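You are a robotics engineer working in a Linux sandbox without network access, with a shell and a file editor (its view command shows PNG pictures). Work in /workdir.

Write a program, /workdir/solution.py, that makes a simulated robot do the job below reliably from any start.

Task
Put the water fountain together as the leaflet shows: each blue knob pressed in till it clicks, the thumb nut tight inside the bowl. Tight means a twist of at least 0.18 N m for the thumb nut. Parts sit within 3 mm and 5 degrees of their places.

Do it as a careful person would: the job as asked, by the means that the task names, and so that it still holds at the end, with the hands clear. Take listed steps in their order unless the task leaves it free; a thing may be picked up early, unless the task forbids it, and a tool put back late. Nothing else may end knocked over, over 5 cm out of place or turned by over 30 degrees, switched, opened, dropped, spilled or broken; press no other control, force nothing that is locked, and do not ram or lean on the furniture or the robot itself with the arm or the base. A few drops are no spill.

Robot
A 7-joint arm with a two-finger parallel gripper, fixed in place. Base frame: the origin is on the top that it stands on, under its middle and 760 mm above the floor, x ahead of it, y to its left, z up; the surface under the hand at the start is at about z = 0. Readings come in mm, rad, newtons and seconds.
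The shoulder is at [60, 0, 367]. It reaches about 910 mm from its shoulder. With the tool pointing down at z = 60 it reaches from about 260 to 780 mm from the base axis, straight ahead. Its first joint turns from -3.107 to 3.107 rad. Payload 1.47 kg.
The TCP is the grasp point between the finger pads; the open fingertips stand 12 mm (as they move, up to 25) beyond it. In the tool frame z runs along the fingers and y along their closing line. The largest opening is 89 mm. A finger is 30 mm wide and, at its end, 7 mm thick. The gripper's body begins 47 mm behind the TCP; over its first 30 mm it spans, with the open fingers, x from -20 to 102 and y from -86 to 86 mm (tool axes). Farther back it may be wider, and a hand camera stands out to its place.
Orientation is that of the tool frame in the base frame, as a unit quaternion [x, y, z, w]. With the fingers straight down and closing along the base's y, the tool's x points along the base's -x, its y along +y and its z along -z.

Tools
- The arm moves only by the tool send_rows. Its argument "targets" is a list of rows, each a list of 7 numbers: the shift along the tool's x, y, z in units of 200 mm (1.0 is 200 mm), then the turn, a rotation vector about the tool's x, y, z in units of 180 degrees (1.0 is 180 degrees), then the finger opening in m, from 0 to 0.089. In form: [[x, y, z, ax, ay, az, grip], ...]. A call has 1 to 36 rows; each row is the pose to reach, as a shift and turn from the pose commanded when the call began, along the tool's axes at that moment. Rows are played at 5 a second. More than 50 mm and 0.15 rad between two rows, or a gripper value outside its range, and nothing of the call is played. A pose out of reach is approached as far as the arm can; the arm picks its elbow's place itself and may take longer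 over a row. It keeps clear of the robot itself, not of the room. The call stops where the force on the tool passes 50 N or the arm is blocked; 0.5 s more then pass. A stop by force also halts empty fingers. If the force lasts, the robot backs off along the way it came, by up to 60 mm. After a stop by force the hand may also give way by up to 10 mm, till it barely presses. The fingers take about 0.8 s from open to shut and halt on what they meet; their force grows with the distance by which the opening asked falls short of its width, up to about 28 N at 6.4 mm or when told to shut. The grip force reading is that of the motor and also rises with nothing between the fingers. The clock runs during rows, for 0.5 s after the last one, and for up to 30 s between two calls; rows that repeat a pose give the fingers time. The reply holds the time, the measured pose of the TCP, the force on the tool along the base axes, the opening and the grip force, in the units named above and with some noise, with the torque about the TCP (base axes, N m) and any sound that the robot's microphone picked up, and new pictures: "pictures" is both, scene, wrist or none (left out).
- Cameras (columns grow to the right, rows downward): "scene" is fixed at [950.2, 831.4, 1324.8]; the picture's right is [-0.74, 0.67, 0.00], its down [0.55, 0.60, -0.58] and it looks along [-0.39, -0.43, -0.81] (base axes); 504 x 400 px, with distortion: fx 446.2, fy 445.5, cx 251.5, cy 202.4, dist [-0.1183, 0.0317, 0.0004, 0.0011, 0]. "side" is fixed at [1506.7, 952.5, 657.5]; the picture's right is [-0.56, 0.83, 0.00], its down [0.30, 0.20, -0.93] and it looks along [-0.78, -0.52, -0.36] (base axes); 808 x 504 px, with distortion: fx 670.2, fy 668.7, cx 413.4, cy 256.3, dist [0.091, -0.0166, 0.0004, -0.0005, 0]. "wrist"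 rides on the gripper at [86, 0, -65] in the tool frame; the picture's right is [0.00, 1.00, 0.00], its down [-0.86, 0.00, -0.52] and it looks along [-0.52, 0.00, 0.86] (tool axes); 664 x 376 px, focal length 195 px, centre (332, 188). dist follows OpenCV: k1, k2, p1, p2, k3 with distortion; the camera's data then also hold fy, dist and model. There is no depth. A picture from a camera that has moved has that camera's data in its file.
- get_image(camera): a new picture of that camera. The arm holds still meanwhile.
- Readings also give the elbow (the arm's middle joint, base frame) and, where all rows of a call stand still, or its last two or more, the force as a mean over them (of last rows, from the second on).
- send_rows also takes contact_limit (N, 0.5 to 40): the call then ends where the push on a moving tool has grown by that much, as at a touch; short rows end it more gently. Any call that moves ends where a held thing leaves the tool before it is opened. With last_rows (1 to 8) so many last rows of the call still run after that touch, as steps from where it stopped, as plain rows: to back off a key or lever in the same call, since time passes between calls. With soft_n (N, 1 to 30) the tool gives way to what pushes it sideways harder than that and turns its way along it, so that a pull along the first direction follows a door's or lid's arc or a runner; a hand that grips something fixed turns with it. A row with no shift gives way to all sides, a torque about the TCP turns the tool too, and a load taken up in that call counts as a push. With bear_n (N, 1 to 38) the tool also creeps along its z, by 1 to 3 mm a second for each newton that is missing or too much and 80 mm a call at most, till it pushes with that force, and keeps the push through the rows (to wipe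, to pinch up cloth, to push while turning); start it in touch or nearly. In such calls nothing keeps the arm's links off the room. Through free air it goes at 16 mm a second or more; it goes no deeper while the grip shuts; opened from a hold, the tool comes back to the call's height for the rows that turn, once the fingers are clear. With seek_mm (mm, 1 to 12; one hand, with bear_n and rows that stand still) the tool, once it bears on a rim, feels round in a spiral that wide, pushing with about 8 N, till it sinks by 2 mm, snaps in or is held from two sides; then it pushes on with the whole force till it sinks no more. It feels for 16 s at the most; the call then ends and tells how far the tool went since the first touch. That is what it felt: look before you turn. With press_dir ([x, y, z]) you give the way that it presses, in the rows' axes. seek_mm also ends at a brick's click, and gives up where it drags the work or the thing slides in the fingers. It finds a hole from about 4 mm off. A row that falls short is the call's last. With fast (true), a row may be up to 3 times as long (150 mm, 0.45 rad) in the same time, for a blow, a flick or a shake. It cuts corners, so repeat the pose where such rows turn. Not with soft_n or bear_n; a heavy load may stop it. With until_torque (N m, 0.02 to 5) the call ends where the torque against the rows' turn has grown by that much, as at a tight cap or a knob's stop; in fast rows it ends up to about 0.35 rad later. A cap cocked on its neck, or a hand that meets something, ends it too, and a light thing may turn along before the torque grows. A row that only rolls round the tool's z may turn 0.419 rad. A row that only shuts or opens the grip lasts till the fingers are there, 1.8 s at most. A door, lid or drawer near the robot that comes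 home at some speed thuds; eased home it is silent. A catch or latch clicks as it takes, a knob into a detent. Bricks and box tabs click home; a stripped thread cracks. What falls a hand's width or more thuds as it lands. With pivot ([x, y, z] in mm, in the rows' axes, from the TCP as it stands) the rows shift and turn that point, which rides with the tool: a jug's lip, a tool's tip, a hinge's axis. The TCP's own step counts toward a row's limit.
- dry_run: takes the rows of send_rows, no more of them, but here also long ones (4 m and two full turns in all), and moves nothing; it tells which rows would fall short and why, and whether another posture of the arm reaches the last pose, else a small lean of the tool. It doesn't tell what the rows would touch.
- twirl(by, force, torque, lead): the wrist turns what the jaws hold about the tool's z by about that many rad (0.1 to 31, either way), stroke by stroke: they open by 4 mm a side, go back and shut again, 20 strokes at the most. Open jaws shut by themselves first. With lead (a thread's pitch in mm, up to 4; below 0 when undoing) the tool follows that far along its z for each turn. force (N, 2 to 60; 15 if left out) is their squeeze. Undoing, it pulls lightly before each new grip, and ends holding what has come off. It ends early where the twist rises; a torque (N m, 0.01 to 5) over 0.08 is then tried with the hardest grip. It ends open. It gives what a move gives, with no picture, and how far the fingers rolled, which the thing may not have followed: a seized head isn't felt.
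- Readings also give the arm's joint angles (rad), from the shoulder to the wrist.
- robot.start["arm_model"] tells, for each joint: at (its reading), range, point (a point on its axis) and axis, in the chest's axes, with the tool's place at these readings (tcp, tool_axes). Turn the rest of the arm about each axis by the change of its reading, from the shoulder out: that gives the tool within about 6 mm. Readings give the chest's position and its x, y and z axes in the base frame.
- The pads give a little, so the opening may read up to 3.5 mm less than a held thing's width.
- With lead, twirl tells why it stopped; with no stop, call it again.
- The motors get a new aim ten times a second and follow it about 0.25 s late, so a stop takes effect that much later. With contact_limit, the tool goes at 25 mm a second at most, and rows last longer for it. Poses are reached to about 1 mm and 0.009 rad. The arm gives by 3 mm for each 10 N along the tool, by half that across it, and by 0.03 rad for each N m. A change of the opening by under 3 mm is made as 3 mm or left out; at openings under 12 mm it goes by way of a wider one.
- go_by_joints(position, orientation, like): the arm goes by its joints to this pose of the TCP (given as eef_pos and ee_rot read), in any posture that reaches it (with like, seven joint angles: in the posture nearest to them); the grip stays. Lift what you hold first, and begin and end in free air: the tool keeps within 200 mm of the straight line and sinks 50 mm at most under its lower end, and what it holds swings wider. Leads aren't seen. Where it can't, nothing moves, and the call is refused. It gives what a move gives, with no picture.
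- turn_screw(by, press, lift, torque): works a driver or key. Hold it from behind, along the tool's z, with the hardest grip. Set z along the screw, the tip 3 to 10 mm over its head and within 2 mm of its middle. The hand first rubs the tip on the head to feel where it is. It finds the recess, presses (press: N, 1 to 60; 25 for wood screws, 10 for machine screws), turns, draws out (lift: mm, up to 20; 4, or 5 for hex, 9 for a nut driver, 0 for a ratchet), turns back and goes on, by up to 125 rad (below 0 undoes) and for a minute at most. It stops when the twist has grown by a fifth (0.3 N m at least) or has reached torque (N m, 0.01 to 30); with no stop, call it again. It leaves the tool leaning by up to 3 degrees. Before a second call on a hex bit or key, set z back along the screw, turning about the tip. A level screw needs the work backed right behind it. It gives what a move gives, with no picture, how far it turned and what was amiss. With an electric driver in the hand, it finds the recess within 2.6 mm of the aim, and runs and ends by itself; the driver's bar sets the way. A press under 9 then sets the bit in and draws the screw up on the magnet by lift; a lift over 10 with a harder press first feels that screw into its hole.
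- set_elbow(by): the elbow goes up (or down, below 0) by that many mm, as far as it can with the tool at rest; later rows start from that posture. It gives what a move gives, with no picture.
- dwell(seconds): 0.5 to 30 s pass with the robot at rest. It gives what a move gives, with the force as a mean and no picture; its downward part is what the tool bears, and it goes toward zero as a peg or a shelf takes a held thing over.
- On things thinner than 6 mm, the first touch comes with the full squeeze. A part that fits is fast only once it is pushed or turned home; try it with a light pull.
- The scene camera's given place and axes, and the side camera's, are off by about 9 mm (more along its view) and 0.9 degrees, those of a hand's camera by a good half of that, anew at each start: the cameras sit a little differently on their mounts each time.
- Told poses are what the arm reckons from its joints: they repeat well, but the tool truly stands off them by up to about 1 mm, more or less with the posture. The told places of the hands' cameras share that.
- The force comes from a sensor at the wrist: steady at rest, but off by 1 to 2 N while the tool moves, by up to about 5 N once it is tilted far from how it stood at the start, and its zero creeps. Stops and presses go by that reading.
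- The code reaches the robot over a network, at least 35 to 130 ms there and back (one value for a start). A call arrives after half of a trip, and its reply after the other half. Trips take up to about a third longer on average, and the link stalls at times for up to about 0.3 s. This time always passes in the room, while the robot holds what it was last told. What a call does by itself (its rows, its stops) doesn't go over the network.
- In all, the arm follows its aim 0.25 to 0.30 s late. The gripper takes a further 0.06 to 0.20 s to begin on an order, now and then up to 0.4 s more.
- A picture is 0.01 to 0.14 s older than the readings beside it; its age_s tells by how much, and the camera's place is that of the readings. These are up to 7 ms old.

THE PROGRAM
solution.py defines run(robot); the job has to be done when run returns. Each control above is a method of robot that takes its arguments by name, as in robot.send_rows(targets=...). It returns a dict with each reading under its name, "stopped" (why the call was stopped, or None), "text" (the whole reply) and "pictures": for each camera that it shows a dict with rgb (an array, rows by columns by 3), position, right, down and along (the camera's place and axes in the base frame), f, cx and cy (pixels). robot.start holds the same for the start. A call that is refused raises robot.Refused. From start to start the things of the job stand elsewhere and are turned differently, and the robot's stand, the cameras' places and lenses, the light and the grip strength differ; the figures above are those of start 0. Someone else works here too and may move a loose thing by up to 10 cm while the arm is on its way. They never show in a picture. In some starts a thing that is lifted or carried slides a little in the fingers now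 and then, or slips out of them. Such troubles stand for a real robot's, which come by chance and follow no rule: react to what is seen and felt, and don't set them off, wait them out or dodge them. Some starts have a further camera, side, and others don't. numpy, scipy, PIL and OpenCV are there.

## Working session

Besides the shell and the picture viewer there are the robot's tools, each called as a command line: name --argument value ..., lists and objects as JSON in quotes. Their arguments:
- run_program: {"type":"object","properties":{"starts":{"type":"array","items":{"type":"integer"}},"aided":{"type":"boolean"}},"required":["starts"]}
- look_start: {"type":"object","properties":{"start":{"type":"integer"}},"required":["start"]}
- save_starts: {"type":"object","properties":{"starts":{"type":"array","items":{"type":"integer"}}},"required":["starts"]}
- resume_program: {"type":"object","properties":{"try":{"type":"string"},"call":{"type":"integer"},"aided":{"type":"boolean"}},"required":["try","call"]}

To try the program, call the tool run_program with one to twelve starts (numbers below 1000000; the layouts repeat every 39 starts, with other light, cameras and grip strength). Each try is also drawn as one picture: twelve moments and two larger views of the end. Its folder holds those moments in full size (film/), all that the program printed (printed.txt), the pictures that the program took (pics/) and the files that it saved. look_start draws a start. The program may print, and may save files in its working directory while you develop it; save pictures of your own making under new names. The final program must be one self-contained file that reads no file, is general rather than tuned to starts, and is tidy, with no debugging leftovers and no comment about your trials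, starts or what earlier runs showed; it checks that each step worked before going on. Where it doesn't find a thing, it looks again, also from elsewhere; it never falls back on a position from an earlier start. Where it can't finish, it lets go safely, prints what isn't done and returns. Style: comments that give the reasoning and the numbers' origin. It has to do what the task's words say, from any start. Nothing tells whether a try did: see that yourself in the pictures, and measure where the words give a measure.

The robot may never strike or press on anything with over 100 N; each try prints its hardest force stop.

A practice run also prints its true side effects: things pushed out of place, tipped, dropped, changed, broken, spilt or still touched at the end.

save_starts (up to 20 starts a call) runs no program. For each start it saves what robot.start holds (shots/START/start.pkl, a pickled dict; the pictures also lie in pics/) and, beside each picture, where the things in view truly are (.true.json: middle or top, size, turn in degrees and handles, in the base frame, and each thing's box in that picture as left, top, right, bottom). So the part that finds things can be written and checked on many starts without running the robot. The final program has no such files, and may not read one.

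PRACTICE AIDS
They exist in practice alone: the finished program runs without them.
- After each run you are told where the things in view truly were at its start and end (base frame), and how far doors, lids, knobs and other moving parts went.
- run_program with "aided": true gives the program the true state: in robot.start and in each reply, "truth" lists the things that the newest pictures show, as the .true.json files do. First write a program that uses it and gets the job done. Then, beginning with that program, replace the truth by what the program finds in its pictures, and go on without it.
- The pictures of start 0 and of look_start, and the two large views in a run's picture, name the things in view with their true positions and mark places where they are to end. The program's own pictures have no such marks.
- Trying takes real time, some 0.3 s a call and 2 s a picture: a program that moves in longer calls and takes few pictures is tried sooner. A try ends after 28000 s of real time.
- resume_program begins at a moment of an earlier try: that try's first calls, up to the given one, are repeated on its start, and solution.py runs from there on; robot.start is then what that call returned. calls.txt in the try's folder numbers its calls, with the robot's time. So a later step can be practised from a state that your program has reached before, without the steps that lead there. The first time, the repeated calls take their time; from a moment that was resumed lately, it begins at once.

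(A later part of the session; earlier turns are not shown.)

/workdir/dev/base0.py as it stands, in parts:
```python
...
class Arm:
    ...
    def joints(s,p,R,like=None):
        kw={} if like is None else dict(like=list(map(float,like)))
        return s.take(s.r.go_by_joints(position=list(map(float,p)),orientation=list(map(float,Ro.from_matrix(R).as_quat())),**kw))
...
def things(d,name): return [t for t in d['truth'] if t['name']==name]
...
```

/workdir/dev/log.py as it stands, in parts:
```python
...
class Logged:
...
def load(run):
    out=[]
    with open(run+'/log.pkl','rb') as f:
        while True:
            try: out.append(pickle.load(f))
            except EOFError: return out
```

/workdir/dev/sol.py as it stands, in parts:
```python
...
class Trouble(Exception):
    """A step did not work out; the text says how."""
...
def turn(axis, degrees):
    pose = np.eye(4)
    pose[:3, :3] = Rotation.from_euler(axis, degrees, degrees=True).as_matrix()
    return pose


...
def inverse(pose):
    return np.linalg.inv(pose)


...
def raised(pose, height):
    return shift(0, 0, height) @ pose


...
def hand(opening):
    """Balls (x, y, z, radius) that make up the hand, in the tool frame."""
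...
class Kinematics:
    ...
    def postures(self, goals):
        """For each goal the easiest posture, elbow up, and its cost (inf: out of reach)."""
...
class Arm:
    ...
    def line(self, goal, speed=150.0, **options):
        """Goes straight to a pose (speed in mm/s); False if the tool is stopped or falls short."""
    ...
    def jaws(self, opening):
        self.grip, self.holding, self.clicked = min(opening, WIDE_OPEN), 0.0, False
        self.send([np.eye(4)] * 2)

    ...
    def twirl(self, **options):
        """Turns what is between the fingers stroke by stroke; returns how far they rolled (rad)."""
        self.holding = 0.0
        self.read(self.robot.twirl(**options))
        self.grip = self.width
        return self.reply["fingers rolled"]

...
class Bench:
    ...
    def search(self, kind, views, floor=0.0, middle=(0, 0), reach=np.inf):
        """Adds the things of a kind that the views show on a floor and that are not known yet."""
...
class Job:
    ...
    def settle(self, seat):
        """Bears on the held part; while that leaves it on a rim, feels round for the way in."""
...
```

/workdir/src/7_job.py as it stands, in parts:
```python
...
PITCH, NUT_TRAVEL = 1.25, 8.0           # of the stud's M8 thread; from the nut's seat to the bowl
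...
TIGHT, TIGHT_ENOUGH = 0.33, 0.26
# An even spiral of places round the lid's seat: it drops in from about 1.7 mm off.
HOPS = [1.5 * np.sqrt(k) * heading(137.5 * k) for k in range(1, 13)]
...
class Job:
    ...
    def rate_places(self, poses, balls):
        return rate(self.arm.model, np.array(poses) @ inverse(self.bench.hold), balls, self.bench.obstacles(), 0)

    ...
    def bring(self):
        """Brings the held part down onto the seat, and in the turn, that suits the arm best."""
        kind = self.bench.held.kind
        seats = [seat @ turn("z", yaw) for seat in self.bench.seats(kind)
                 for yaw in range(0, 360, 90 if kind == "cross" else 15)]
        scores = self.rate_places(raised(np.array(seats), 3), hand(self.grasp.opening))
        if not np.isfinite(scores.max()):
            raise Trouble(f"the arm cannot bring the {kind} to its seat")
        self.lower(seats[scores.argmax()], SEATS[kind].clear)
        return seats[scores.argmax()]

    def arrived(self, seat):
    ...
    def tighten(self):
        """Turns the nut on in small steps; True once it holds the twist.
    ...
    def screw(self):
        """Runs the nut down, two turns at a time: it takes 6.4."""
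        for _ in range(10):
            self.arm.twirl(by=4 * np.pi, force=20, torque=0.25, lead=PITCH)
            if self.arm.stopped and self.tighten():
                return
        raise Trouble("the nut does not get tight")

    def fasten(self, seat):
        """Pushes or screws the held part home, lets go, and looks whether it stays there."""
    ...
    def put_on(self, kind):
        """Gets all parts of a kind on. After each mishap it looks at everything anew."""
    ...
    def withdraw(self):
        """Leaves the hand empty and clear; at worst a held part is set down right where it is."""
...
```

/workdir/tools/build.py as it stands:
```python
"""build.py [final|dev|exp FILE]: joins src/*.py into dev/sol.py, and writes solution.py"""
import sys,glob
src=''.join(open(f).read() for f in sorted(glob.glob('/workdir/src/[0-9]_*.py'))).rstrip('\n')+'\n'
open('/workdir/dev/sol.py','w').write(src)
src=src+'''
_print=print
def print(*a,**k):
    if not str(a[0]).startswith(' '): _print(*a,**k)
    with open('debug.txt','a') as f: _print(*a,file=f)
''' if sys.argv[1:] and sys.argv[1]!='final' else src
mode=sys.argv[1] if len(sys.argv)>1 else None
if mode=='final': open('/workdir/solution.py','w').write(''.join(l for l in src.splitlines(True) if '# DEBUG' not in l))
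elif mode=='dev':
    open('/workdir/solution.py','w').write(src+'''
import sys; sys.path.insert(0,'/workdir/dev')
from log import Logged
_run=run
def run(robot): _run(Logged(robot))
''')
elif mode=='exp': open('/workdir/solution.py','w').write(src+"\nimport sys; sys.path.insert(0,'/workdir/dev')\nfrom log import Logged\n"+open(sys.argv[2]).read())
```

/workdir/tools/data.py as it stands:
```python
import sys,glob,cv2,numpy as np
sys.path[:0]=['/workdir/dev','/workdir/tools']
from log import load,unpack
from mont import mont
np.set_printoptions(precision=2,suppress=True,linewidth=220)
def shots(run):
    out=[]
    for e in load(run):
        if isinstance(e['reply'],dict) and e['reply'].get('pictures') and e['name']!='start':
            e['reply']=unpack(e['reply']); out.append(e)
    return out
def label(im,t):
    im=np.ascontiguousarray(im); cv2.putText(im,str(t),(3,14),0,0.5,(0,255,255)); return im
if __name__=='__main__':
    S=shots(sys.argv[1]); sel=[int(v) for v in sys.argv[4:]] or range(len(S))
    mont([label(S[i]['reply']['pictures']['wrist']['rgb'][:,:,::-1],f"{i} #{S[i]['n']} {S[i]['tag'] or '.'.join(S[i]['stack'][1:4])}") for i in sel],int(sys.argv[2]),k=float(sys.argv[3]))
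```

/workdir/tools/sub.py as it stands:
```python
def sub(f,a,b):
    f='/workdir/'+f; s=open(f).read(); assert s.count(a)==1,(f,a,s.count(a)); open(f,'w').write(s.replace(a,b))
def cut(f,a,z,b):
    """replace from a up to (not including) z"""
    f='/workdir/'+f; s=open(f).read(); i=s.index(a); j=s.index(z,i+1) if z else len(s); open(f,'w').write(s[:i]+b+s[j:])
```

```bash
cd /workdir && python - <<'E'
import sys,glob,os; sys.path.insert(0,'tools')
from ds import *
import re
for run in sorted(glob.glob('runs/0[23][0-9]_*')):
    if not os.path.exists(run+'/log.pkl'): continue
    if int(os.path.basename(run)[:3])<28: continue
    try: L=load(run)
    except Exception as ex: L=load(os.path.basename(run))
    prev=None
    for e in L:
        r=e['reply']
        if not isinstance(r,dict): continue
        if e['name']=='twirl':
            st=re.search('strokes: (\d+)',r['text'])
            print(os.path.basename(run),e['n'],np.round(r['eef_pos']),np.round(prev['joint angles'],2)[[0,2,4,6]],'->',np.round(r['joint angles'],2)[[0,2,4,6]],r['width'],r.get('fingers rolled'),st and st.group(1),round(r['t']-prev['t']),(r['stopped'] or '')[:40])
        prev=r
E
```

```text
028_start267 285 [400.  41. 209.] [ 0.12  0.    0.   -0.06] -> [-0.57  0.71  0.3   2.86] 44.9 12.566 5 41 
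028_start267 286 [400.  41. 207.] [-0.57  0.71  0.3   2.86] -> [-0.62  0.75  0.31  2.85] 44.9 12.566 5 50 
028_start267 287 [400.  41. 204.] [-0.62  0.75  0.31  2.85] -> [-0.59  0.73  0.31  2.86] 44.4 12.566 5 50 
028_start267 288 [400.  41. 204.] [-0.59  0.73  0.31  2.86] -> [-0.16  0.28  0.11  0.16] 44.4 0.017 2 21 the twist at the wrist rose to the torqu
028_start269 381 [397.  98. 209.] [0.26 0.02 0.   0.02] -> [0.19 0.1  0.02 0.02] 44.8 12.566 6 52 
028_start269 382 [398.  98. 206.] [0.19 0.1  0.02 0.02] -> [0.17 0.12 0.02 0.03] 44.8 12.566 6 53 
028_start269 383 [398.  98. 202.] [0.17 0.12 0.02 0.03] -> [0.16 0.13 0.   0.04] 44.8 12.566 6 53 
028_start269 384 [398.  98. 202.] [0.16 0.13 0.   0.04] -> [0.14 0.15 0.02 0.23] 44.8 0.017 2 12 the twist at the wrist rose to the torqu
028_start270 346 [392.  98. 208.] [ 0.27  0.01  0.01 -0.14] -> [ 0.21  0.08  0.02 -0.14] 44.9 12.566 6 52 
028_start270 347 [392.  98. 206.] [ 0.21  0.08  0.02 -0.14] -> [ 0.2   0.09  0.02 -0.14] 44.9 12.566 6 54 
028_start270 348 [392.  98. 204.] [ 0.2   0.09  0.02 -0.14] -> [ 0.2   0.09  0.02 -0.15] 44.9 12.566 6 53 
028_start270 349 [392.  98. 203.] [ 0.2   0.09  0.02 -0.15] -> [0.18 0.11 0.03 0.02] 44.9 0.017 2 12 the twist at the wrist rose to the torqu
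028_start271 286 [349.  90. 207.] [0.28 0.02 0.01 0.03] -> [0.23 0.08 0.04 0.01] 44.8 12.566 6 52 
028_start271 287 [350.  90. 204.] [0.23 0.08 0.04 0.01] -> [ 0.21  0.09  0.06 -0.  ] 44.8 12.566 6 51 
028_start271 288 [350.  90. 202.] [ 0.21  0.09  0.06 -0.  ] -> [ 0.2   0.1   0.06 -0.01] 44.8 12.566 6 53 
028_start271 289 [350.  90. 202.] [ 0.2   0.1   0.06 -0.01] -> [0.16 0.15 0.09 0.2 ] 44.4 0.175 2 12 the twist at the wrist rose to the torqu
028_start272 302 [400. 141. 210.] [0.37 0.02 0.01 0.13] -> [0.26 0.14 0.02 0.12] 44.8 12.566 6 52 
028_start272 303 [400. 140. 208.] [0.26 0.14 0.02 0.12] -> [0.22 0.17 0.03 0.12] 44.8 12.566 6 54 
028_start272 304 [400. 141. 205.] [0.22 0.17 0.03 0.12] -> [0.22 0.17 0.04 0.11] 44.8 12.566 6 54 
028_start272 305 [400. 140. 205.] [0.22 0.17 0.04 0.11] -> [0.21 0.19 0.04 0.28] 44.8 0.017 2 13 the twist at the wrist rose to the torqu
029_start275 496 [381. 149. 208.] [ 0.41  0.03  0.   -0.07] -> [-0.02  0.46  0.15  2.89] 44.4 12.566 5 42 
029_start275 497 [382. 150. 206.] [-0.02  0.46  0.15  2.89] -> [ 0.27  0.17  0.06 -0.18] 44.0 12.566 6 61 
029_start275 498 [381. 149. 204.] [ 0.27  0.17  0.06 -0.18] -> [ 0.25  0.18  0.06 -0.18] 44.4 12.566 6 52 
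029_start275 499 [381. 149. 204.] [ 0.25  0.18  0.06 -0.18] -> [0.22 0.22 0.07 0.14] 44.0 0.175 2 12 the twist at the wrist rose to the torqu
029_start276 360 [328. 146. 207.] [0.48 0.03 0.01 0.09] -> [0.37 0.14 0.07 0.05] 44.1 12.566 6 50 
029_start276 361 [328. 146. 204.] [0.37 0.14 0.07 0.05] -> [0.34 0.18 0.09 0.04] 44.1 12.566 6 50 
029_start276 362 [328. 146. 201.] [0.34 0.18 0.09 0.04] -> [0.33 0.19 0.09 0.04] 44.1 12.566 6 52 
029_start276 363 [328. 146. 201.] [0.33 0.19 0.09 0.04] -> [0.29 0.23 0.12 0.26] 44.1 0.175 2 12 the twist at the wrist rose to the torqu
029_start295 525 [378. 100. 208.] [ 0.28  0.02  0.01 -0.07] -> [-0.23  0.55  0.24  2.91] 44.9 12.566 5 41 
029_start295 526 [378. 100. 206.] [-0.23  0.55  0.24  2.91] -> [-0.24  0.56  0.25  2.92] 44.9 12.566 5 50 
029_start295 527 [378. 100. 203.] [-0.24  0.56  0.25  2.92] -> [-0.27  0.6   0.27  2.91] 44.4 12.566 5 50 
029_start295 528 [378. 100. 202.] [-0.27  0.6   0.27  2.91] -> [0.15 0.16 0.06 0.15] 44.0 0.017 2 20 the twist at the wrist rose to the torqu
030_start266 328 [351. 141. 209.] [ 0.43  0.02  0.01 -0.08] -> [-0.14  0.61  0.31  2.84] 44.8 12.566 5 42 
030_start266 329 [350. 140. 207.] [-0.14  0.61  0.31  2.84] -> [-0.18  0.66  0.34  2.83] 44.8 12.566 5 51 
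030_start266 330 [351. 141. 204.] [-0.18  0.66  0.34  2.83] -> [-0.19  0.67  0.34  2.82] 44.8 12.566 5 51 
030_start266 331 [351. 141. 204.] [-0.19  0.67  0.34  2.82] -> [0.26 0.2  0.09 0.12] 44.8 0.175 2 21 the twist at the wrist rose to the torqu
030_start300 388 [335. 198. 208.] [ 0.59  0.03  0.02 -0.03] -> [0.03 0.62 0.25 2.94] 44.5 12.566 5 41 
030_start300 389 [335. 198. 205.] [0.03 0.62 0.25 2.94] -> [-0.04  0.69  0.28  2.93] 44.5 12.566 5 50 
030_start300 390 [335. 198. 202.] [-0.04  0.69  0.28  2.93] -> [-0.06  0.7   0.29  2.92] 43.9 12.566 5 50 
030_start300 391 [335. 198. 202.] [-0.06  0.7   0.29  2.92] -> [0.34 0.29 0.11 0.15] 43.9 0.175 2 20 the twist at the wrist rose to the torqu
030_start301 380 [399.  90. 208.] [ 0.24  0.02  0.   -0.  ] -> [ 0.18  0.08  0.02 -0.01] 44.9 12.566 6 52 
030_start301 381 [400.  90. 205.] [ 0.18  0.08  0.02 -0.01] -> [ 0.17  0.1   0.02 -0.02] 44.9 12.566 6 53 
030_start301 382 [399.  90. 202.] [ 0.17  0.1   0.02 -0.02] -> [ 0.16  0.11  0.02 -0.01] 44.9 12.566 6 51 
030_start301 383 [399.  90. 202.] [ 0.16  0.11  0.02 -0.01] -> [0.14 0.12 0.03 0.15] 44.9 0.017 2 12 the twist at the wrist rose to the torqu
030_start302 336 [400. 140. 210.] [ 0.34  0.05  0.01 -0.14] -> [ 0.25  0.13  0.05 -0.18] 44.9 12.566 6 51 
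030_start302 337 [401. 140. 208.] [ 0.25  0.13  0.05 -0.18] -> [ 0.23  0.15  0.06 -0.19] 44.9 12.566 6 53 
030_start302 338 [400. 140. 205.] [ 0.23  0.15  0.06 -0.19] -> [ 0.22  0.15  0.08 -0.2 ] 44.9 12.566 6 53 
030_start302 339 [401. 140. 205.] [ 0.22  0.15  0.08 -0.2 ] -> [ 0.21  0.17  0.07 -0.08] 44.5 0.017 2 12 the twist at the wrist rose to the torqu
030_start303 545 [366. 103. 209.] [ 0.3   0.02  0.   -0.04] -> [-0.22  0.56  0.28  2.89] 44.9 12.566 5 41 
030_start303 546 [367. 104. 205.] [-0.22  0.56  0.28  2.89] -> [-0.24  0.59  0.3   2.88] 44.4 12.566 5 50 
030_start303 547 [367. 104. 204.] [-0.24  0.59  0.3   2.88] -> [-0.27  0.63  0.31  2.88] 44.4 12.566 5 50 
030_start303 548 [366. 104. 204.] [-0.27  0.63  0.31  2.88] -> [0.18 0.16 0.07 0.2 ] 44.4 0.157 2 21 the twist at the wrist rose to the torqu
030_start304 309 [320.   3. 209.] [0.01 0.   0.   0.  ] -> [ 0.13 -0.13 -0.11  0.07] 44.5 12.566 6 52 
030_start304 310 [320.   2. 206.] [ 0.13 -0.13 -0.11  0.07] -> [ 0.18 -0.19 -0.16  0.09] 44.5 12.566 6 55 
030_start304 311 [321.   3. 204.] [ 0.18 -0.19 -0.16  0.09] -> [ 0.2  -0.22 -0.17  0.09] 44.5 12.566 6 54 
030_start304 312 [321.   2. 204.] [ 0.2  -0.22 -0.17  0.09] -> [ 0.16 -0.18 -0.14  0.24] 44.5 0.017 2 12 the twist at the wrist rose to the torqu
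031_start312 370 [388. 197. 207.] [ 0.51  0.03  0.   -0.07] -> [ 0.36  0.18  0.04 -0.09] 44.0 12.566 6 50 
031_start312 371 [387. 197. 205.] [ 0.36  0.18  0.04 -0.09] -> [ 0.31  0.23  0.06 -0.11] 44.0 12.566 6 51 
031_start312 372 [387. 197. 202.] [ 0.31  0.23  0.06 -0.11] -> [ 0.29  0.24  0.08 -0.11] 44.0 12.566 6 51 
031_start312 373 [387. 197. 202.] [ 0.29  0.24  0.08 -0.11] -> [0.28 0.26 0.06 0.04] 44.0 0.017 2 12 the twist at the wrist rose to the torqu
031_start313 346 [292.   8. 208.] [ 0.04 -0.   -0.   -0.05] -> [ 0.15 -0.13 -0.12  0.04] 44.7 12.566 5 54 
031_start313 347 [292.   9. 206.] [ 0.15 -0.13 -0.12  0.04] -> [ 0.16 -0.14 -0.14  0.07] 44.7 12.566 6 55 
031_start313 348 [292.   9. 202.] [ 0.16 -0.14 -0.14  0.07] -> [ 0.16 -0.12 -0.15  0.1 ] 44.7 12.566 6 56 
031_start313 349 [292.   9. 202.] [ 0.16 -0.12 -0.15  0.1 ] -> [ 0.14 -0.1  -0.13  0.2 ] 44.5 0.017 2 12 the twist at the wrist rose to the torqu
031_start314 288 [381. 150. 209.] [0.41 0.03 0.01 0.09] -> [-0.04  0.48  0.16  3.06] 44.9 12.566 5 42 
031_start314 289 [380. 149. 207.] [-0.04  0.48  0.16  3.06] -> [ 0.26  0.17  0.08 -0.02] 45.1 12.566 6 60 
031_start314 290 [381. 150. 203.] [ 0.26  0.17  0.08 -0.02] -> [ 0.25  0.19  0.08 -0.03] 44.9 12.566 6 54 
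031_start314 291 [381. 150. 203.] [ 0.25  0.19  0.08 -0.03] -> [0.22 0.22 0.08 0.22] 44.9 0.175 2 12 the twist at the wrist rose to the torqu
031_start314 426 [381. 150. 199.] [0.15 0.28 0.1  0.87] -> [0.03 0.42 0.13 2.01] 43.7 1.047 3 15 the twist at the wrist rose to the torqu
031_start316 392 [384.  98. 207.] [ 0.27  0.02  0.01 -0.11] -> [ 0.21  0.09  0.02 -0.11] 44.1 12.566 6 50 
031_start316 393 [383.  98. 204.] [ 0.21  0.09  0.02 -0.11] -> [ 0.2   0.1   0.03 -0.12] 44.1 12.566 6 51 
031_start316 394 [384.  98. 201.] [ 0.2   0.1   0.03 -0.12] -> [ 0.19  0.11  0.03 -0.12] 44.1 12.566 6 52 
031_start316 395 [384.  98. 201.] [ 0.19  0.11  0.03 -0.12] -> [0.17 0.13 0.04 0.1 ] 44.1 0.017 2 12 the twist at the wrist rose to the torqu
031_start317 314 [372. 200. 208.] [0.56 0.01 0.   0.05] -> [0.39 0.19 0.03 0.04] 44.1 12.566 6 51 
031_start317 315 [372. 201. 206.] [0.39 0.19 0.03 0.04] -> [0.33 0.25 0.02 0.06] 44.1 12.566 6 50 
031_start317 316 [372. 200. 202.] [0.33 0.25 0.02 0.06] -> [0.31 0.27 0.03 0.05] 44.1 12.566 6 53 
031_start317 317 [372. 200. 202.] [0.31 0.27 0.03 0.05] -> [0.3  0.28 0.04 0.2 ] 44.1 0.017 2 12 the twist at the wrist rose to the torqu
031_start318 291 [350. 140. 208.] [0.42 0.03 0.01 0.09] -> [0.32 0.14 0.06 0.07] 44.4 12.566 6 50 
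031_start318 292 [350. 140. 205.] [0.32 0.14 0.06 0.07] -> [0.28 0.18 0.06 0.07] 44.4 12.566 6 50 
031_start318 293 [350. 140. 202.] [0.28 0.18 0.06 0.07] -> [0.27 0.2  0.07 0.08] 44.0 12.566 6 52 
031_start318 294 [350. 140. 202.] [0.27 0.2  0.07 0.08] -> [0.23 0.24 0.09 0.32] 44.0 0.192 2 12 the twist at the wrist rose to the torqu
034_start314 337 [380. 150. 210.] [0.41 0.03 0.01 0.11] -> [-0.82  1.25  0.74  3.06] 30.0 3.142 8 31 the arm has no room for the strokes
034_start314 475 [381. 150. 210.] [-0.82  1.26  0.74  3.06] -> [-0.82  1.26  0.74  3.06] 29.5 0.0 3 22 the arm has no room for the strokes
034_start314 613 [381. 150. 208.] [-0.82  1.26  0.74  3.06] -> [-0.82  1.27  0.74  3.07] 29.5 0.0 3 17 the arm has no room for the strokes
034_start314 751 [381. 150. 206.] [-0.84  1.28  0.76  3.06] -> [-0.84  1.28  0.76  3.06] 29.5 0.0 3 20 the arm has no room for the strokes
034_start314 889 [381. 150. 203.] [-0.84  1.3   0.76  3.06] -> [-0.84  1.3   0.76  3.07] 29.5 0.0 3 18 the arm has no room for the strokes
034_start314 1027 [382. 150. 201.] [-0.86  1.31  0.78  3.06] -> [-0.86  1.31  0.78  3.07] 29.5 0.0 3 19 the arm has no room for the strokes
034_start314 1165 [382. 150. 199.] [-0.87  1.32  0.78  3.06] -> [-0.87  1.32  0.78  3.07] 29.5 0.0 3 18 the arm has no room for the strokes
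034_start314 1303 [382. 150. 196.] [-0.88  1.34  0.8   3.06] -> [-0.88  1.34  0.8   3.06] 29.5 0.0 3 22 the arm has no room for the strokes
034_start314 1441 [382. 150. 194.] [-0.89  1.35  0.8   3.06] -> [-0.89  1.35  0.8   3.07] 29.5 0.0 3 18 the arm has no room for the strokes
034_start314 1579 [382. 150. 192.] [-0.9   1.37  0.82  3.06] -> [-0.9   1.37  0.82  3.06] 29.5 0.0 3 22 the arm has no room for the strokes
034_start314 1791 [383. 150. 206.] [ 0.42  0.02  0.   -0.09] -> [ 0.3   0.14  0.03 -0.1 ] 44.9 12.566 6 50 
034_start314 1792 [382. 150. 203.] [ 0.3   0.14  0.03 -0.1 ] -> [-0.04  0.49  0.13  2.9 ] 44.4 12.566 5 43 
034_start314 1793 [382. 150. 201.] [-0.04  0.49  0.13  2.9 ] -> [ 0.32  0.12  0.02 -0.75] 44.9 9.704 6 55 the twist at the wrist rose to the torqu
034_start316 400 [384.  98. 208.] [ 0.27  0.02  0.   -0.11] -> [ 0.22  0.09  0.02 -0.12] 44.1 12.566 6 50 
034_start316 401 [383.  98. 205.] [ 0.22  0.09  0.02 -0.12] -> [-0.23  0.55  0.2   2.89] 44.1 12.566 5 42 
034_start316 402 [383.  98. 202.] [-0.23  0.55  0.2   2.89] -> [-0.22  0.54  0.19  2.91] 44.1 12.566 5 51 
034_start316 403 [383.  98. 202.] [-0.22  0.54  0.19  2.91] -> [0.18 0.12 0.04 0.04] 44.1 0.017 2 20 the twist at the wrist rose to the torqu
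034_start319 305 [350. -10. 208.] [-0.03 -0.01 -0.   -0.12] -> [-1.38  1.24  1.21  1.96] 44.7 12.566 5 52 
034_start319 306 [350. -10. 207.] [-1.38  1.24  1.21  1.96] -> [-1.27  1.21  1.09  2.05] 44.7 12.566 5 60 
034_start319 307 [349. -10. 207.] [-1.27  1.21  1.09  2.05] -> [-1.22  1.2   1.07  2.09] 44.7 12.566 5 58 
034_start319 308 [350. -10. 207.] [-1.22  1.2   1.07  2.09] -> [-1.23  1.2   1.08  2.36] 45.3 0.175 2 12 the twist at the wrist rose to the torqu
034_start320 468 [368.  -2. 208.] [-0.01  0.    0.01 -0.03] -> [-0.65  0.68  0.39  2.83] 44.8 12.566 5 42 
034_start320 469 [369.  -1. 205.] [-0.65  0.68  0.39  2.83] -> [-0.65  0.69  0.4   2.83] 44.3 12.566 5 50 
034_start320 470 [368.  -2. 202.] [-0.65  0.69  0.4   2.83] -> [-0.68  0.72  0.41  2.83] 44.3 12.566 5 51 
034_start320 471 [368.  -2. 201.] [-0.68  0.72  0.41  2.83] -> [-0.14  0.15  0.08  0.07] 44.0 0.017 2 20 the twist at the wrist rose to the torqu<stdin>:14: SyntaxWarning: invalid escape sequence '\d'
```

```bash
cd /workdir && cat dev/exp_head.py dev/exp_cock.py dev/exp_nut.py; cat tools/ds.py; cat tools/sub.py; ls runs/034_start314; head -5 runs/034_start314/calls.txt
```

```text
_choose=Job.choose
todo={'knob':2,'nut':1}
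def choose(self,kind):
    if todo.get(kind):
        def fam(kind,pose):
            if not lies(pose): return []
            head=(pose@shift(0,0,25 if kind=='knob' else 39))[:3,3]
            return [Grasp(pose,head*[1,1,0]+14.5*UP,bearing(pose[:3,2]),22.6 if kind=='knob' else 29,54)]+[Grasp(pose,head*[1,1,0]+11.5*UP,bearing(-pose[:3,2]),22.6 if kind=='knob' else 29,-36)]
        _,thing,grasp=self.best_grasp(self.bench.all(kind,seated=False),fam)
        if thing: return thing,grasp,on_its_head(kind)
    return _choose(self,kind)
Job.choose=choose
_lay=Job.lay_down
def lay_down(self,rest):
    kind=self.bench.held.kind
    _lay(self,rest)
    if rest[2,2]<-.9:
        todo[kind]-=1; raise Trouble('STOOD ON HEAD')
Job.lay_down=lay_down
_run=run
def run(robot): _run(Logged(robot))

_lower=Job.lower; _settle=Job.settle
plan={'sieve':[13],'lid':[14,-4]}; mode={}
def lower(self,pose,clear):
    kind=self.bench.held.kind; mode.clear()
    if pose[2,3]>50 and plan.get(kind):
        d=plan[kind].pop(0); off=shift(abs(d)*heading(np.random.default_rng(int(pose[0,3]*10)).uniform(0,360)))
        print('OFFSET',kind,off[:2,3].round(1))
        if d>0: mode['skip']=1; pose=off@pose
        else: self.bench.hold=self.bench.hold@inverse(pose)@inverse(off)@pose
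    _lower(self,pose,clear)
def settle(self,seat):
    if not mode: _settle(self,seat)
Job.lower,Job.settle=lower,settle
_run=run
def run(robot): _run(Logged(robot))

def run(robot):
    arm=Arm(robot); arm.grip=0.0
    def see(tag):
        arm.send([np.eye(4)],pictures='wrist')
        T={t['name']:t['yaw'] for t in arm.reply['truth']}
        print(tag,arm.pose[2,3].round(1),round(bearing(arm.pose[:3,0])),arm.force[2],T['fountain foot'],T['thumb nut'])
    for k in range(4):
        r=arm.twirl(by=4*np.pi,force=20,torque=0.25,lead=PITCH); s=arm.stopped
        if s: break
    see('twirled')
    for again in range(2):
        arm.jaws(0); arm.line(raised(arm.aim,-3))
        see('down')
        for k in range(5):
            tw=[]
            for _ in range(4):
                arm.send([shift(0,0,0.1)@turn("z", 1)] + [shift(0,0,0.2)@turn("z", 2)] * 3); tw.append(round(float(arm.twist()),2))
            see(f'{tw}')
        arm.jaws(45); arm.line(raised(arm.aim,7)@turn('z',-40))
import sys,time,os; sys.path.insert(0,'/workdir/tools')
os.system('python /workdir/tools/build.py')
from data import *
import pickle, sol
from sol import *
NAMES={'fountain foot':'foot','tap cross':'cross','cork washer':'washer','glass bowl':'bowl','ice sieve':'sieve','domed lid':'lid','tap knob':'knob','thumb nut':'nut','knob holder':'holder','leaflet':'leaflet'}
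import collections; NAMES=collections.defaultdict(lambda:'other',NAMES)
def toolpose(r):
    T=shift(r['eef_pos']); T[:3,:3]=Rotation.from_quat(r['ee_rot']).as_matrix(); return T
def views(run,mount=None):
    S=shots(run); wood=np.mean([wood_colour(e['reply']['pictures']['wrist']) for e in S[:4]],0); V=[]
    if mount is None:
        try: mount=pickle.load(open(run+'/mount.pkl','rb'))
        except: mount=np.eye(4)
    for e in S:
        r=e['reply']; v=View(r['pictures']['wrist'],toolpose(r),r['width'],wood,mount); v.tag=NAMES.get(e['tag'],e['tag']); v.truth=r.get('truth'); v.rgb=r['pictures']['wrist']['rgb']; v.n=e['n']; v.stack=e['stack']; V.append(v)
    return V
def vec(M): return np.r_[M[:3,3],Rotation.from_matrix(M[:3,:3]).as_rotvec()*300]
RUNS=sorted(glob.glob('/workdir/runs/01[01]_*'))
def truepose(t):
    k=NAMES[t['name']]; c=np.array(t['centre'],float); y=t['yaw']
    if k=='knob':
        if t['tilt']<45: return shift(c[:2],c[2]-17)
        return shift(c[:2],11.3)@turn('z',y)@turn('y',-90)@shift(0,0,-17)
    if k=='nut':
        if t['tilt']<45: return shift(c[:2],c[2]-24.5)
        return shift(c)@turn('z',y+90)@turn('y',-t['tilt'])@shift(0,0,-24.5)
    if k=='leaflet': return shift(c[:2],0)@turn('z',y)@shift(0,-96.5,0)
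    if k=='holder': return shift(c[:2],0)@turn('z',y+90)
    return shift(c[:2],max(0,c[2]-t['size'][2]/2-.5))@turn('z',y)
def nearest(v,kind):
    L=[t for t in v.truth if NAMES[t['name']]==kind]
    return truepose(min(L,key=lambda t:np.linalg.norm(np.array(t['centre'][:2])-v.camera[:2,3])))
def overlay(v,pieces,pose,X,half,out=300):
    uv=v.project(np.array([X]))[0]; r=half*v.focal/((X-v.camera[:3,3])@v.camera[:3,2]); k=out/(2*r)
    M=np.array([[k,0,out/2-k*uv[0]],[0,k,out/2-k*uv[1]]])
    im=cv2.warpAffine(v.rgb[:,:,::-1],M,(out,out),flags=cv2.INTER_CUBIC); im=((im/255.)**.75*255).astype(np.uint8)
    for c,_,px,n in outline(pieces,pose,v):
        for p in px: cv2.circle(im,tuple(int(round(x)) for x in (M@np.r_[p,1])*16),14,{'grey':(0,255,0),'blue':(0,255,255),'brass':(255,0,255),'dark':(0,0,255)}.get(c,(255,255,0)),-1,cv2.LINE_AA,4)
    return im
def restore(run,n=-1):
    """a Job at call n of a run, without a robot"""
    L=[e for e in load(run) if isinstance(e['reply'],dict)]
    class R: start=L[0]["reply"]; Refused=KeyError
    e=L[-1] if n<0 else [e for e in L if e['n']==n][0]
    J=Job(R); J.arm.read(e['reply']); B=J.bench; st=e['state']; B.mount,B.wood,B.hold=st['mount'],st['wood'],st['hold']
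    for k,p,s,h in st['things']:
        t=Thing(k,p); t.seated=s; B.things.append(t)
        if h: B.held=t
    return J
def jviews(run,lo=0,hi=9999,pred=None):
    V=[]; L=[e for e in load(run) if isinstance(e['reply'],dict)]; st=L[-1]['state']
    for e in L:
        if e['reply'].get('pictures') and e['name']!='start' and lo<=e['n']<=hi and (pred is None or pred(e)):
            r=unpack(e['reply']); v=View(r['pictures']['wrist'],toolpose(r),r['width'],st['wood'],st['mount'])
            v.truth=r.get('truth'); v.rgb=r['pictures']['wrist']['rgb']; v.n=e['n']; v.stack=e['stack']; v.state=e['state']; v.held=[t[0] for t in e['state']['things'] if t[3]]; v.run=run; V.append(v)
    return V
MID={'knob':17,'nut':24.5,'cross':19,'foot':80,'washer':4,'bowl':37.5,'sieve':16,'lid':32.5,'holder':10,'leaflet':0}
def centre(k,p): return (p@shift(0,0,MID[k]))[:3,3]
def truth_near(v,k,p):
    L=[t for t in v.truth or [] if NAMES[t['name']]==k]
    return min(L,key=lambda t:np.linalg.norm(t['centre']-centre(k,p))) if L else None
def sub(f,a,b):
    f='/workdir/'+f; s=open(f).read(); assert s.count(a)==1,(f,a,s.count(a)); open(f,'w').write(s.replace(a,b))
def cut(f,a,z,b):
    """replace from a up to (not including) z"""
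    f='/workdir/'+f; s=open(f).read(); i=s.index(a); j=s.index(z,i+1) if z else len(s); open(f,'w').write(s[:i]+b+s[j:])
calls.txt
debug.txt
film
film.png
log.pkl
pics
printed.txt
solution.py
1 1.7 s go_by_joints
2 3.4 s go_by_joints
3 5.1 s go_by_joints
4 6.8 s go_by_joints
5 7.6 s send_rows
```

```bash
cd /workdir && cat > /tmp/e1.py <<'E'
import sys; sys.path.insert(0,'/workdir/tools')
from sub import *
sub('src/7_job.py','''        scores = self.rate_places(raised(np.array(seats), 3), hand(self.grasp.opening))
        if not np.isfinite(scores.max()):
''','''        scores = self.rate_places(raised(np.array(seats), 3), hand(self.grasp.opening))
        if kind == "nut":
            rolls = self.arm.model.postures(np.array(seats) @ inverse(self.bench.hold))[0][:, 6]
            scores -= np.abs(rolls - WOUND_BACK)
        if not np.isfinite(scores.max()):
''')
sub('src/7_job.py','''# An even spiral of places''','''# The last joint's angle from which a stroke of half a turn stays in the middle of its range.
# Near its end the arm makes room by swinging its elbow out.
WOUND_BACK = -np.pi / 2
# An even spiral of places''')
sub('src/7_job.py','''        for _ in range(10):
            self.arm.twirl(by=4 * np.pi, force=20, torque=0.25, lead=PITCH)
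            if self.arm.stopped and self.tighten():
                return
''','''        arm = self.arm
        for _ in range(8):
            arm.twirl(by=4 * np.pi, force=20, torque=0.25, lead=PITCH)
            print(" twirled", arm.joints.round(2), arm.pose[2, 3].round(1), arm.stopped)      # DEBUG
            met = "twist" in (arm.stopped or "")
            arm.jaws(self.grasp.opening)
            arm.line(arm.aim @ turn("z", np.degrees(WOUND_BACK - arm.joints[6])))
            if met and self.tighten():
                return
''')
E
python /tmp/e1.py
cat > dev/resume.py <<'E'
"""a Job at call n of a logged run, on a live (resumed) robot"""
import log as _log
def resumed(robot,run,n,G):
    L=[e for e in _log.load('/workdir/runs/'+run) if isinstance(e['reply'],dict)]
    e=[e for e in L if e['n']==n][0]
    now=robot.start
    robot.start={**L[0]['reply'],**{k:v for k,v in now.items() if k not in('chest position',)}}
    robot.start['arm_model']=L[0]['reply']['arm_model']
    J=G['Job'](robot); B=J.bench; st=e['state']; B.mount,B.wood,B.hold=st['mount'],st['wood'],st['hold']
    for k,p,s,h in st['things']:
        t=G['Thing'](k,p); t.seated=s; B.things.append(t)
        if h: B.held=t
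    if B.held:
        J.arm.grip=0.0; J.arm.holding=J.arm.width
        J.grasp=G['top_grasps'](B.held.kind,G['np'].eye(4))[0]
    return J
E
cat > dev/exp_res.py <<'E'

from resume import resumed
def run(robot):
    job=resumed(Logged(robot),'RUN',CALL,globals())
    job.fasten(job.bring())
    for k in ('sieve',): job.put_on(k)
    job.withdraw()
E
sed "s/'RUN',CALL/'034_start314',330/" dev/exp_res.py > /tmp/x.py; python tools/build.py exp /tmp/x.py; python tools/tr.py runs/034_start319 296 304 nut
```

```text
296 552s take.line.send {'contact_limit': 6} [ 370.5 -400.    53.7] F [ 0.   0.  -0.4] w 44.1  
297 554s take.jaws.send  [ 370.4 -400.    53.7] F [-0.2 -0.1 -0.4] w 29.1  
298 556s step.line.send  [ 371.  -400.   158.8] F [-0.2  0.  -1.9] w 29.1  
299 558s lower.go.travel  [ 424.  -184.6  267.5] F [-0.3  0.  -1.8] w 29.1  
300 560s lower.go.travel  [350.5 -10.1 313.8] F [-0.3 -0.1 -1.3] w 29.1  
301 561s lower.look.send  [350.6  -9.9 313.9] F [-0.3  0.1 -1.7] w 29.1  *nut[ 0.5 -0.2  0.3] t0
302 569s lower.line.send {'contact_limit': 4} [349.5 -10.3 211.4] F [-0.4 -0.1 -0.2] w 29.1 stopped in row 36: the force on the tool changed by as much as was asked; the commanded pose now lies on the row's line, as far along as the tool got 
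303 572s settle.press.send {'bear_n': 4} [349.5 -10.3 211.4] F [-3.5 -1.7  2.6] w 29.1  
304 572s arrived.look.send  [349.5 -10.3 211.4] F [-2.7 -1.7  1. ] w 29.1  *nut[ 0.7  0.2 -0.2] t0
```

resume_program --try "034_start314" --call 330 --aided true

```text
start 314: the program ran to its end; ended at 831 s after 70 calls; force stops 0; side effects: none; picture: runs/035_start314/film.png
truly, at the start (base frame, mm): fountain foot middle [381.0, 150.0, 80.0], turned 94.0 degrees; tap cross middle [424.0, -53.0, 19.0], turned 151.0 degrees; cork washer middle [382.0, -336.0, 4.0], turned -137.0 degrees; glass bowl middle [245.0, -180.0, 38.0], turned 90.0 degrees; ice sieve middle [385.0, 475.0, 16.0], turned 90.0 degrees; domed lid middle [423.0, 323.0, 33.0], turned 94.0 degrees; tap knob middle [296.0, 346.0, 12.0], turned 47.0 degrees; tap knob middle [297.0, 298.0, 12.0], turned -175.0 degrees; tap knob middle [382.0, 591.0, 12.0], turned -15.0 degrees; tap knob middle [329.0, 579.0, 12.0], turned 14.0 degrees; thumb nut middle [232.0, -362.0, 16.0], turned 125.0 degrees; knob holder middle [260.0, 490.0, 10.0], turned 180.0 degrees
truly, at the end (base frame, mm): fountain foot middle [381.0, 150.0, 80.0], turned 94.0 degrees; tap cross middle [381.0, 150.0, 118.0], turned -176.0 degrees; cork washer middle [381.0, 149.0, 141.0], turned -44.0 degrees; glass bowl middle [380.0, 150.0, 182.0], turned -117.0 degrees; ice sieve middle [381.0, 150.0, 220.0], turned 49.0 degrees; domed lid middle [423.0, 323.0, 33.0], turned 94.0 degrees; tap knob middle [289.0, 144.0, 142.0], turned 93.0 degrees; tap knob middle [473.0, 156.0, 142.0], turned -41.0 degrees; tap knob middle [375.0, 242.0, 142.0], turned 34.0 degrees; tap knob middle [387.0, 58.0, 142.0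], turned -27.0 degrees; thumb nut middle [381.0, 150.0, 174.0], turned 66.0 degrees
```

```bash
cd /workdir && cat runs/035_start314/debug.txt; cat runs/035_start314/printed.txt | head -30; python tools/tr.py runs/035_start314 1 22 nut | cut -c1-220
```

```text
 over nut -0.3 0.6 0.65
 twirled [ 0.08 -0.2   0.37  2.62  0.11  0.72  1.56] 208.1 None
 twirled [ 0.08 -0.19  0.36  2.62  0.12  0.71  1.56] 206.3 None
 twirled [ 0.08 -0.2   0.35  2.64  0.13  0.68  1.57] 205.1 None
 twirled [ 0.38 -0.19  0.06  2.64  0.03  0.68 -1.1 ] 204.8 the twist at the wrist rose to the torque asked for
 twists [0.   0.26 0.3  0.33]
 released -0.1 0.8 0.9
 near sieve [0.67 0.55]
 over sieve -0.2 1.4 0.27
 released 1.7 0.27 0.7
1 587s lower.go.travel  [653.5 -24.1 172.8] F [-0.2 -0.5 -1.4] w 30.0  
2 589s lower.go.travel  [380.1 149.4 313.4] F [-0.5  0.1 -0.8] w 30.0  
3 590s lower.look.send  [380.6 149.1 313.4] F [-0.4  0.  -1. ] w 30.0  *nut[-0.6 -0.1 -0.2] t0
4 598s lower.line.send {'contact_limit': 4} [380.6 150.  210.9] F [ 0.6  0.5 -2. ] w 30.0 stopped in row 35: the force on the tool changed by as much as was asked; the commanded pose now lies on the row's line, as far al
5 600s settle.press.send {'bear_n': 4} [380.6 150.  210.9] F [0.5 1.4 3. ] w 30.0  
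6 601s arrived.look.send  [380.6 150.  210.9] F [1.5 2.  2.2] w 30.0  *nut[ 0.4 -0.1  0.3] t0
7 644s fasten.screw.twirl {'by': 12.566370614359172, 'force': 20, 'torque': 0.25, 'lead': 1.25} [380.8 150.7 208.1] F [-0.6 -0.3  0. ] w 44.9 fingers rolled: 12.566 | strokes: 5 
8 644s screw.jaws.send  [380.8 150.7 208. ] F [-0.5 -0.2  0. ] w 42.0  
9 650s screw.line.send  [380.9 150.7 207.7] F [-0.4 -0.1  0.1] w 42.0  
10 693s fasten.screw.twirl {'by': 12.566370614359172, 'force': 20, 'torque': 0.25, 'lead': 1.25} [381.  149.5 206.3] F [-0.3 -0.2 -0. ] w 44.9 fingers rolled: 12.566 | strokes: 5 
11 694s screw.jaws.send  [381.  149.5 206.2] F [-0.3 -0.2 -0. ] w 42.0  
12 699s screw.line.send  [381.4 149.4 206.8] F [-0.2 -0.1  0.1] w 42.0  
13 742s fasten.screw.twirl {'by': 12.566370614359172, 'force': 20, 'torque': 0.25, 'lead': 1.25} [380.9 149.1 205.1] F [-0.4 -0.1  0.2] w 44.9 fingers rolled: 12.566 | strokes: 5 
14 743s screw.jaws.send  [380.9 149.1 205.1] F [-0.3 -0.1  0.2] w 42.0  
15 749s screw.line.send  [380.8 148.7 204.7] F [-0.4  0.   0.1] w 42.0  
16 761s fasten.screw.twirl {'by': 12.566370614359172, 'force': 20, 'torque': 0.25, 'lead': 1.25} [380.7 149.  204.8] F [-0.4 -0.1  0. ] w 45.1 fingers rolled: 0.175 | strokes: 2 | stopped: the twist at the wrist rose to 
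17 763s screw.jaws.send  [380.7 149.  204.8] F [-0.3 -0.2  0. ] w 42.5  
18 764s screw.line.send  [380.8 148.8 204.7] F [-0.6 -0.1  0.1] w 42.5  
19 766s tighten.jaws.send  [381.1 149.  204.7] F [ 0.2 -0.1  0.2] w 29.3  
20 766s tighten.line.send  [381.1 149.  204.7] F [-2.  -1.1  5.1] w 29.3  
21 768s screw.tighten.send  [381.1 149.  204.7] F [-1.8 -1.7  5.3] w 29.3  
22 769s tighten.twist.send  [381.1 149.  204.7] F [-1.8 -1.6  5.2] w 29.3  
```

```bash
cd /workdir && cat > /tmp/e2.py <<'E'
import sys; sys.path.insert(0,'/workdir/tools')
from sub import *
cut('src/7_job.py','''        arm = self.arm
        for _ in range(8):
            arm.twirl(''','''        raise Trouble("the nut does not get tight")''','''        arm = self.arm
        start = arm.aim @ turn("z", np.degrees(WOUND_BACK - arm.joints[6]))
        for _ in range(10):
            arm.twirl(by=4 * np.pi, force=20, torque=0.25, lead=PITCH)
            print(" twirled", arm.joints.round(2), arm.pose[2, 3].round(1), arm.stopped)      # DEBUG
            stopped = arm.stopped
            arm.jaws(self.grasp.opening)
            # The wrist winds back in two halves, for a line takes the shorter way round.
            arm.line(arm.aim @ turn("z", np.degrees(WOUND_BACK - arm.joints[6]) / 2))
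            arm.line(raised(start, arm.pose[2, 3] - start[2, 3]))
            if stopped and self.tighten():
                return
''')
E
python /tmp/e2.py; sed "s/'RUN',CALL/'034_start319',298/" dev/exp_res.py > /tmp/x.py; python tools/build.py exp /tmp/x.py; grep -n "def screw" -A18 src/7_job.py
```

```text
217:    def screw(self):
218-        """Runs the nut down, two turns at a time: it takes 6.4."""
219-        arm = self.arm
220-        start = arm.aim @ turn("z", np.degrees(WOUND_BACK - arm.joints[6]))
221-        for _ in range(10):
222-            arm.twirl(by=4 * np.pi, force=20, torque=0.25, lead=PITCH)
223-            print(" twirled", arm.joints.round(2), arm.pose[2, 3].round(1), arm.stopped)      # DEBUG
224-            stopped = arm.stopped
225-            arm.jaws(self.grasp.opening)
226-            # The wrist winds back in two halves, for a line takes the shorter way round.
227-            arm.line(arm.aim @ turn("z", np.degrees(WOUND_BACK - arm.joints[6]) / 2))
228-            arm.line(raised(start, arm.pose[2, 3] - start[2, 3]))
229-            if stopped and self.tighten():
230-                return
231-        raise Trouble("the nut does not get tight")
232-
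233-    def fasten(self, seat):
234-        """Pushes or screws the held part home, lets go, and looks whether it stays there."""
235-        arm, thing = self.arm, self.bench.held
```

resume_program --try "034_start319" --call 298 --aided true

```text
start 319: the program ran to its end; ended at 908 s after 144 calls; force stops 0; side effects: none; picture: runs/036_start319/film.png
truly, at the start (base frame, mm): fountain foot middle [350.0, -10.0, 80.0], turned 90.0 degrees; tap cross middle [382.0, -220.0, 19.0], turned 144.0 degrees; cork washer middle [320.0, -324.0, 4.0], turned 62.0 degrees; glass bowl middle [195.0, -330.0, 38.0], turned 90.0 degrees; ice sieve middle [335.0, 325.0, 16.0], turned 90.0 degrees; domed lid middle [349.0, 165.0, 33.0], turned 84.0 degrees; tap knob middle [229.0, 137.0, 12.0], turned 128.0 degrees; tap knob middle [251.0, 454.0, 12.0], turned -98.0 degrees; tap knob middle [291.0, 415.0, 12.0], turned -169.0 degrees; tap knob middle [215.0, 214.0, 12.0], turned -174.0 degrees; thumb nut middle [257.0, -467.0, 16.0], turned -60.0 degrees
truly, at the end (base frame, mm): fountain foot middle [350.0, -10.0, 80.0], turned 90.0 degrees; tap cross middle [351.0, -10.0, 118.0], turned 89.0 degrees; cork washer middle [350.0, -10.0, 141.0], turned 45.0 degrees; glass bowl middle [350.0, -9.0, 182.0], turned 178.0 degrees; ice sieve middle [349.0, -10.0, 220.0], turned 30.0 degrees; domed lid middle [349.0, 165.0, 33.0], turned 84.0 degrees; tap knob middle [351.0, 82.0, 142.0], turned 45.0 degrees; tap knob middle [350.0, -102.0, 142.0], turned -60.0 degrees; tap knob middle [443.0, -11.0, 142.0], turned -1.0 degrees; tap knob middle [259.0, -9.0, 142.0], turned -30.0 degrees; thumb nut middle [350.0, -10.0, 174.0], turned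 49.0 degrees
```

```bash
cd /workdir && cat runs/036_start319/debug.txt; python tools/tr.py runs/036_start319 1 26 nut | cut -c1-200
```

```text
 over nut -0.0 1.0 0.79
 twirled [-1.21 -1.03  1.18  2.74  1.01  1.23  0.94] 209.2 None
 twirled [-1.34 -1.32  1.23  2.71  1.17  1.49  0.66] 207.4 None
 twirled [-1.22 -1.05  1.18  2.74  1.03  1.24  0.85] 206.8 None
 twirled [ 0.03 -0.42 -0.07  2.83 -0.05  0.74 -1.78] 205.9 the twist at the wrist rose to the torque asked for
 twists [0.   0.19 0.26 0.31 0.27 0.23 0.26 0.24 0.2  0.16 0.1  0.13 0.25 0.35]
 released 0.5 0.8 0.4
 near sieve [0.74 0.67]
 over sieve -0.5 2.1 0.24
 released 1.9 0.29 1.2
1 558s lower.go.travel  [ 424.1 -183.2  268.6] F [ 0.  -0.1 -1.6] w 29.1  
2 560s lower.go.travel  [349.7  -9.  313. ] F [ 0.   0.  -1.5] w 29.1  
3 560s lower.look.send  [350.1  -9.3 313.1] F [-0.1 -0.  -1.6] w 29.1  *nut[-0.1  0.3  0.1] t0
4 568s lower.line.send {'contact_limit': 4} [349.8 -10.5 211.2] F [ 0.3 -0.6 -0.6] w 29.1 stopped in row 36: the force on the tool changed by as much as was asked; the commanded pose now lies on the r
5 571s settle.press.send {'bear_n': 4} [349.8 -10.5 211.2] F [-0.8 -3.3  3. ] w 29.1  
6 572s arrived.look.send  [349.8 -10.5 211.2] F [-1.3 -3.2  4.2] w 29.1  *nut[0.3 0.4 0. ] t0
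7 623s fasten.screw.twirl {'by': 12.566370614359172, 'force': 20, 'torque': 0.25, 'lead': 1.25} [350.1 -10.2 209.2] F [-0.3 -0.2 -0.5] w 44.4 fingers rolled: 12.566 | strokes: 5 
8 624s screw.jaws.send  [350.1 -10.2 209.2] F [-0.3  0.1 -0.5] w 44.4  
9 627s screw.line.send  [349.9 -10.3 209.5] F [-0.5  0.  -0.4] w 44.4  
10 631s screw.line.send  [349.9 -10.7 209.7] F [-0.4  0.1 -0.4] w 44.4  
11 688s fasten.screw.twirl {'by': 12.566370614359172, 'force': 20, 'torque': 0.25, 'lead': 1.25} [350.  -10.2 207.4] F [-0.1 -0.4 -0.5] w 44.7 fingers rolled: 12.566 | strokes: 5 
12 689s screw.jaws.send  [350.  -10.1 207.4] F [-0.2  0.1 -0.4] w 42.0  
13 692s screw.line.send  [349.9  -9.6 207.8] F [-0.1  0.  -0.2] w 42.0  
14 696s screw.line.send  [349.8 -10.  207.9] F [ 0.   0.1 -0.5] w 42.0  
15 743s fasten.screw.twirl {'by': 12.566370614359172, 'force': 20, 'torque': 0.25, 'lead': 1.25} [350.   -9.5 206.8] F [-0.2  0.  -0.5] w 44.4 fingers rolled: 12.566 | strokes: 4 
16 744s screw.jaws.send  [349.9  -9.5 206.8] F [-0.2  0.2 -0.4] w 44.4  
17 747s screw.line.send  [350.3  -9.6 206.4] F [-0.1  0.  -0.3] w 44.4  
18 751s screw.line.send  [349.7 -10.9 206.2] F [-0.2  0.1 -0.3] w 44.4  
19 771s fasten.screw.twirl {'by': 12.566370614359172, 'force': 20, 'torque': 0.25, 'lead': 1.25} [350.2 -10.5 205.9] F [-0.  -0.1 -0.3] w 45.3 fingers rolled: 0.052 | strokes: 3 | stopped: the twist a
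20 772s screw.jaws.send  [350.2 -10.5 205.9] F [-0.  -0.1 -0.4] w 42.3  
21 773s screw.line.send  [350.2 -10.6 205.9] F [ 0.1 -0.1 -0.7] w 42.3  
22 774s screw.line.send  [349.4 -10.8 205.8] F [ 0.  -0.1 -0.4] w 42.3  
23 776s tighten.jaws.send  [350.  -10.7 205.9] F [ 0.7 -0.1  0.2] w 30.0  
24 776s tighten.line.send  [350.1 -10.7 205.8] F [-4.1 -0.4  7.1] w 30.0  
25 778s screw.tighten.send  [350.1 -10.7 205.8] F [-2.4 -0.3  5.5] w 30.0  
26 779s tighten.twist.send  [350.1 -10.7 205.8] F [-2.4 -0.2  5.5] w 30.0  
```

```bash
cd /workdir && cat > /tmp/x.py <<'E'

from resume import resumed
def run(robot):
    job=resumed(Logged(robot),'034_start319',298,globals()); arm=job.arm
    seat=job.bring(); job.settle(seat)
    print('start',arm.joints.round(2),arm.reply['elbow'])
    print(robot.start['arm_model']['range'] if 'arm_model' in robot.start else '')
    arm.line(arm.aim@turn('z',60))
    arm.jaws(44); arm.line(arm.aim@turn('z',-60))
    s=arm.aim
    for way in (1,-1,-1,1):
        for k in range(6 if way==1 or arm.joints[6]>-1 else 2):
            arm.line(arm.aim@turn('z',30*way)); print(way,arm.joints.round(2),arm.reply['elbow'],arm.stopped)
    arm.line(s)
    for by in (1.0,1.5,2.0,2.5,3.0):
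        r=arm.twirl(by=by,force=20,torque=0.25,lead=PITCH); print('twirl',by,arm.joints.round(2),arm.reply['elbow'],arm.reply['t'],arm.reply['text'][-60:].replace('\n',' '))
        arm.jaws(44); arm.line(arm.aim @ turn("z", np.degrees(WOUND_BACK - arm.joints[6]) / 2)); arm.line(raised(s,arm.pose[2,3]-s[2,3]))
        print('  back',arm.joints.round(2))
E
python tools/build.py exp /tmp/x.py
```

```text
(no output)
```

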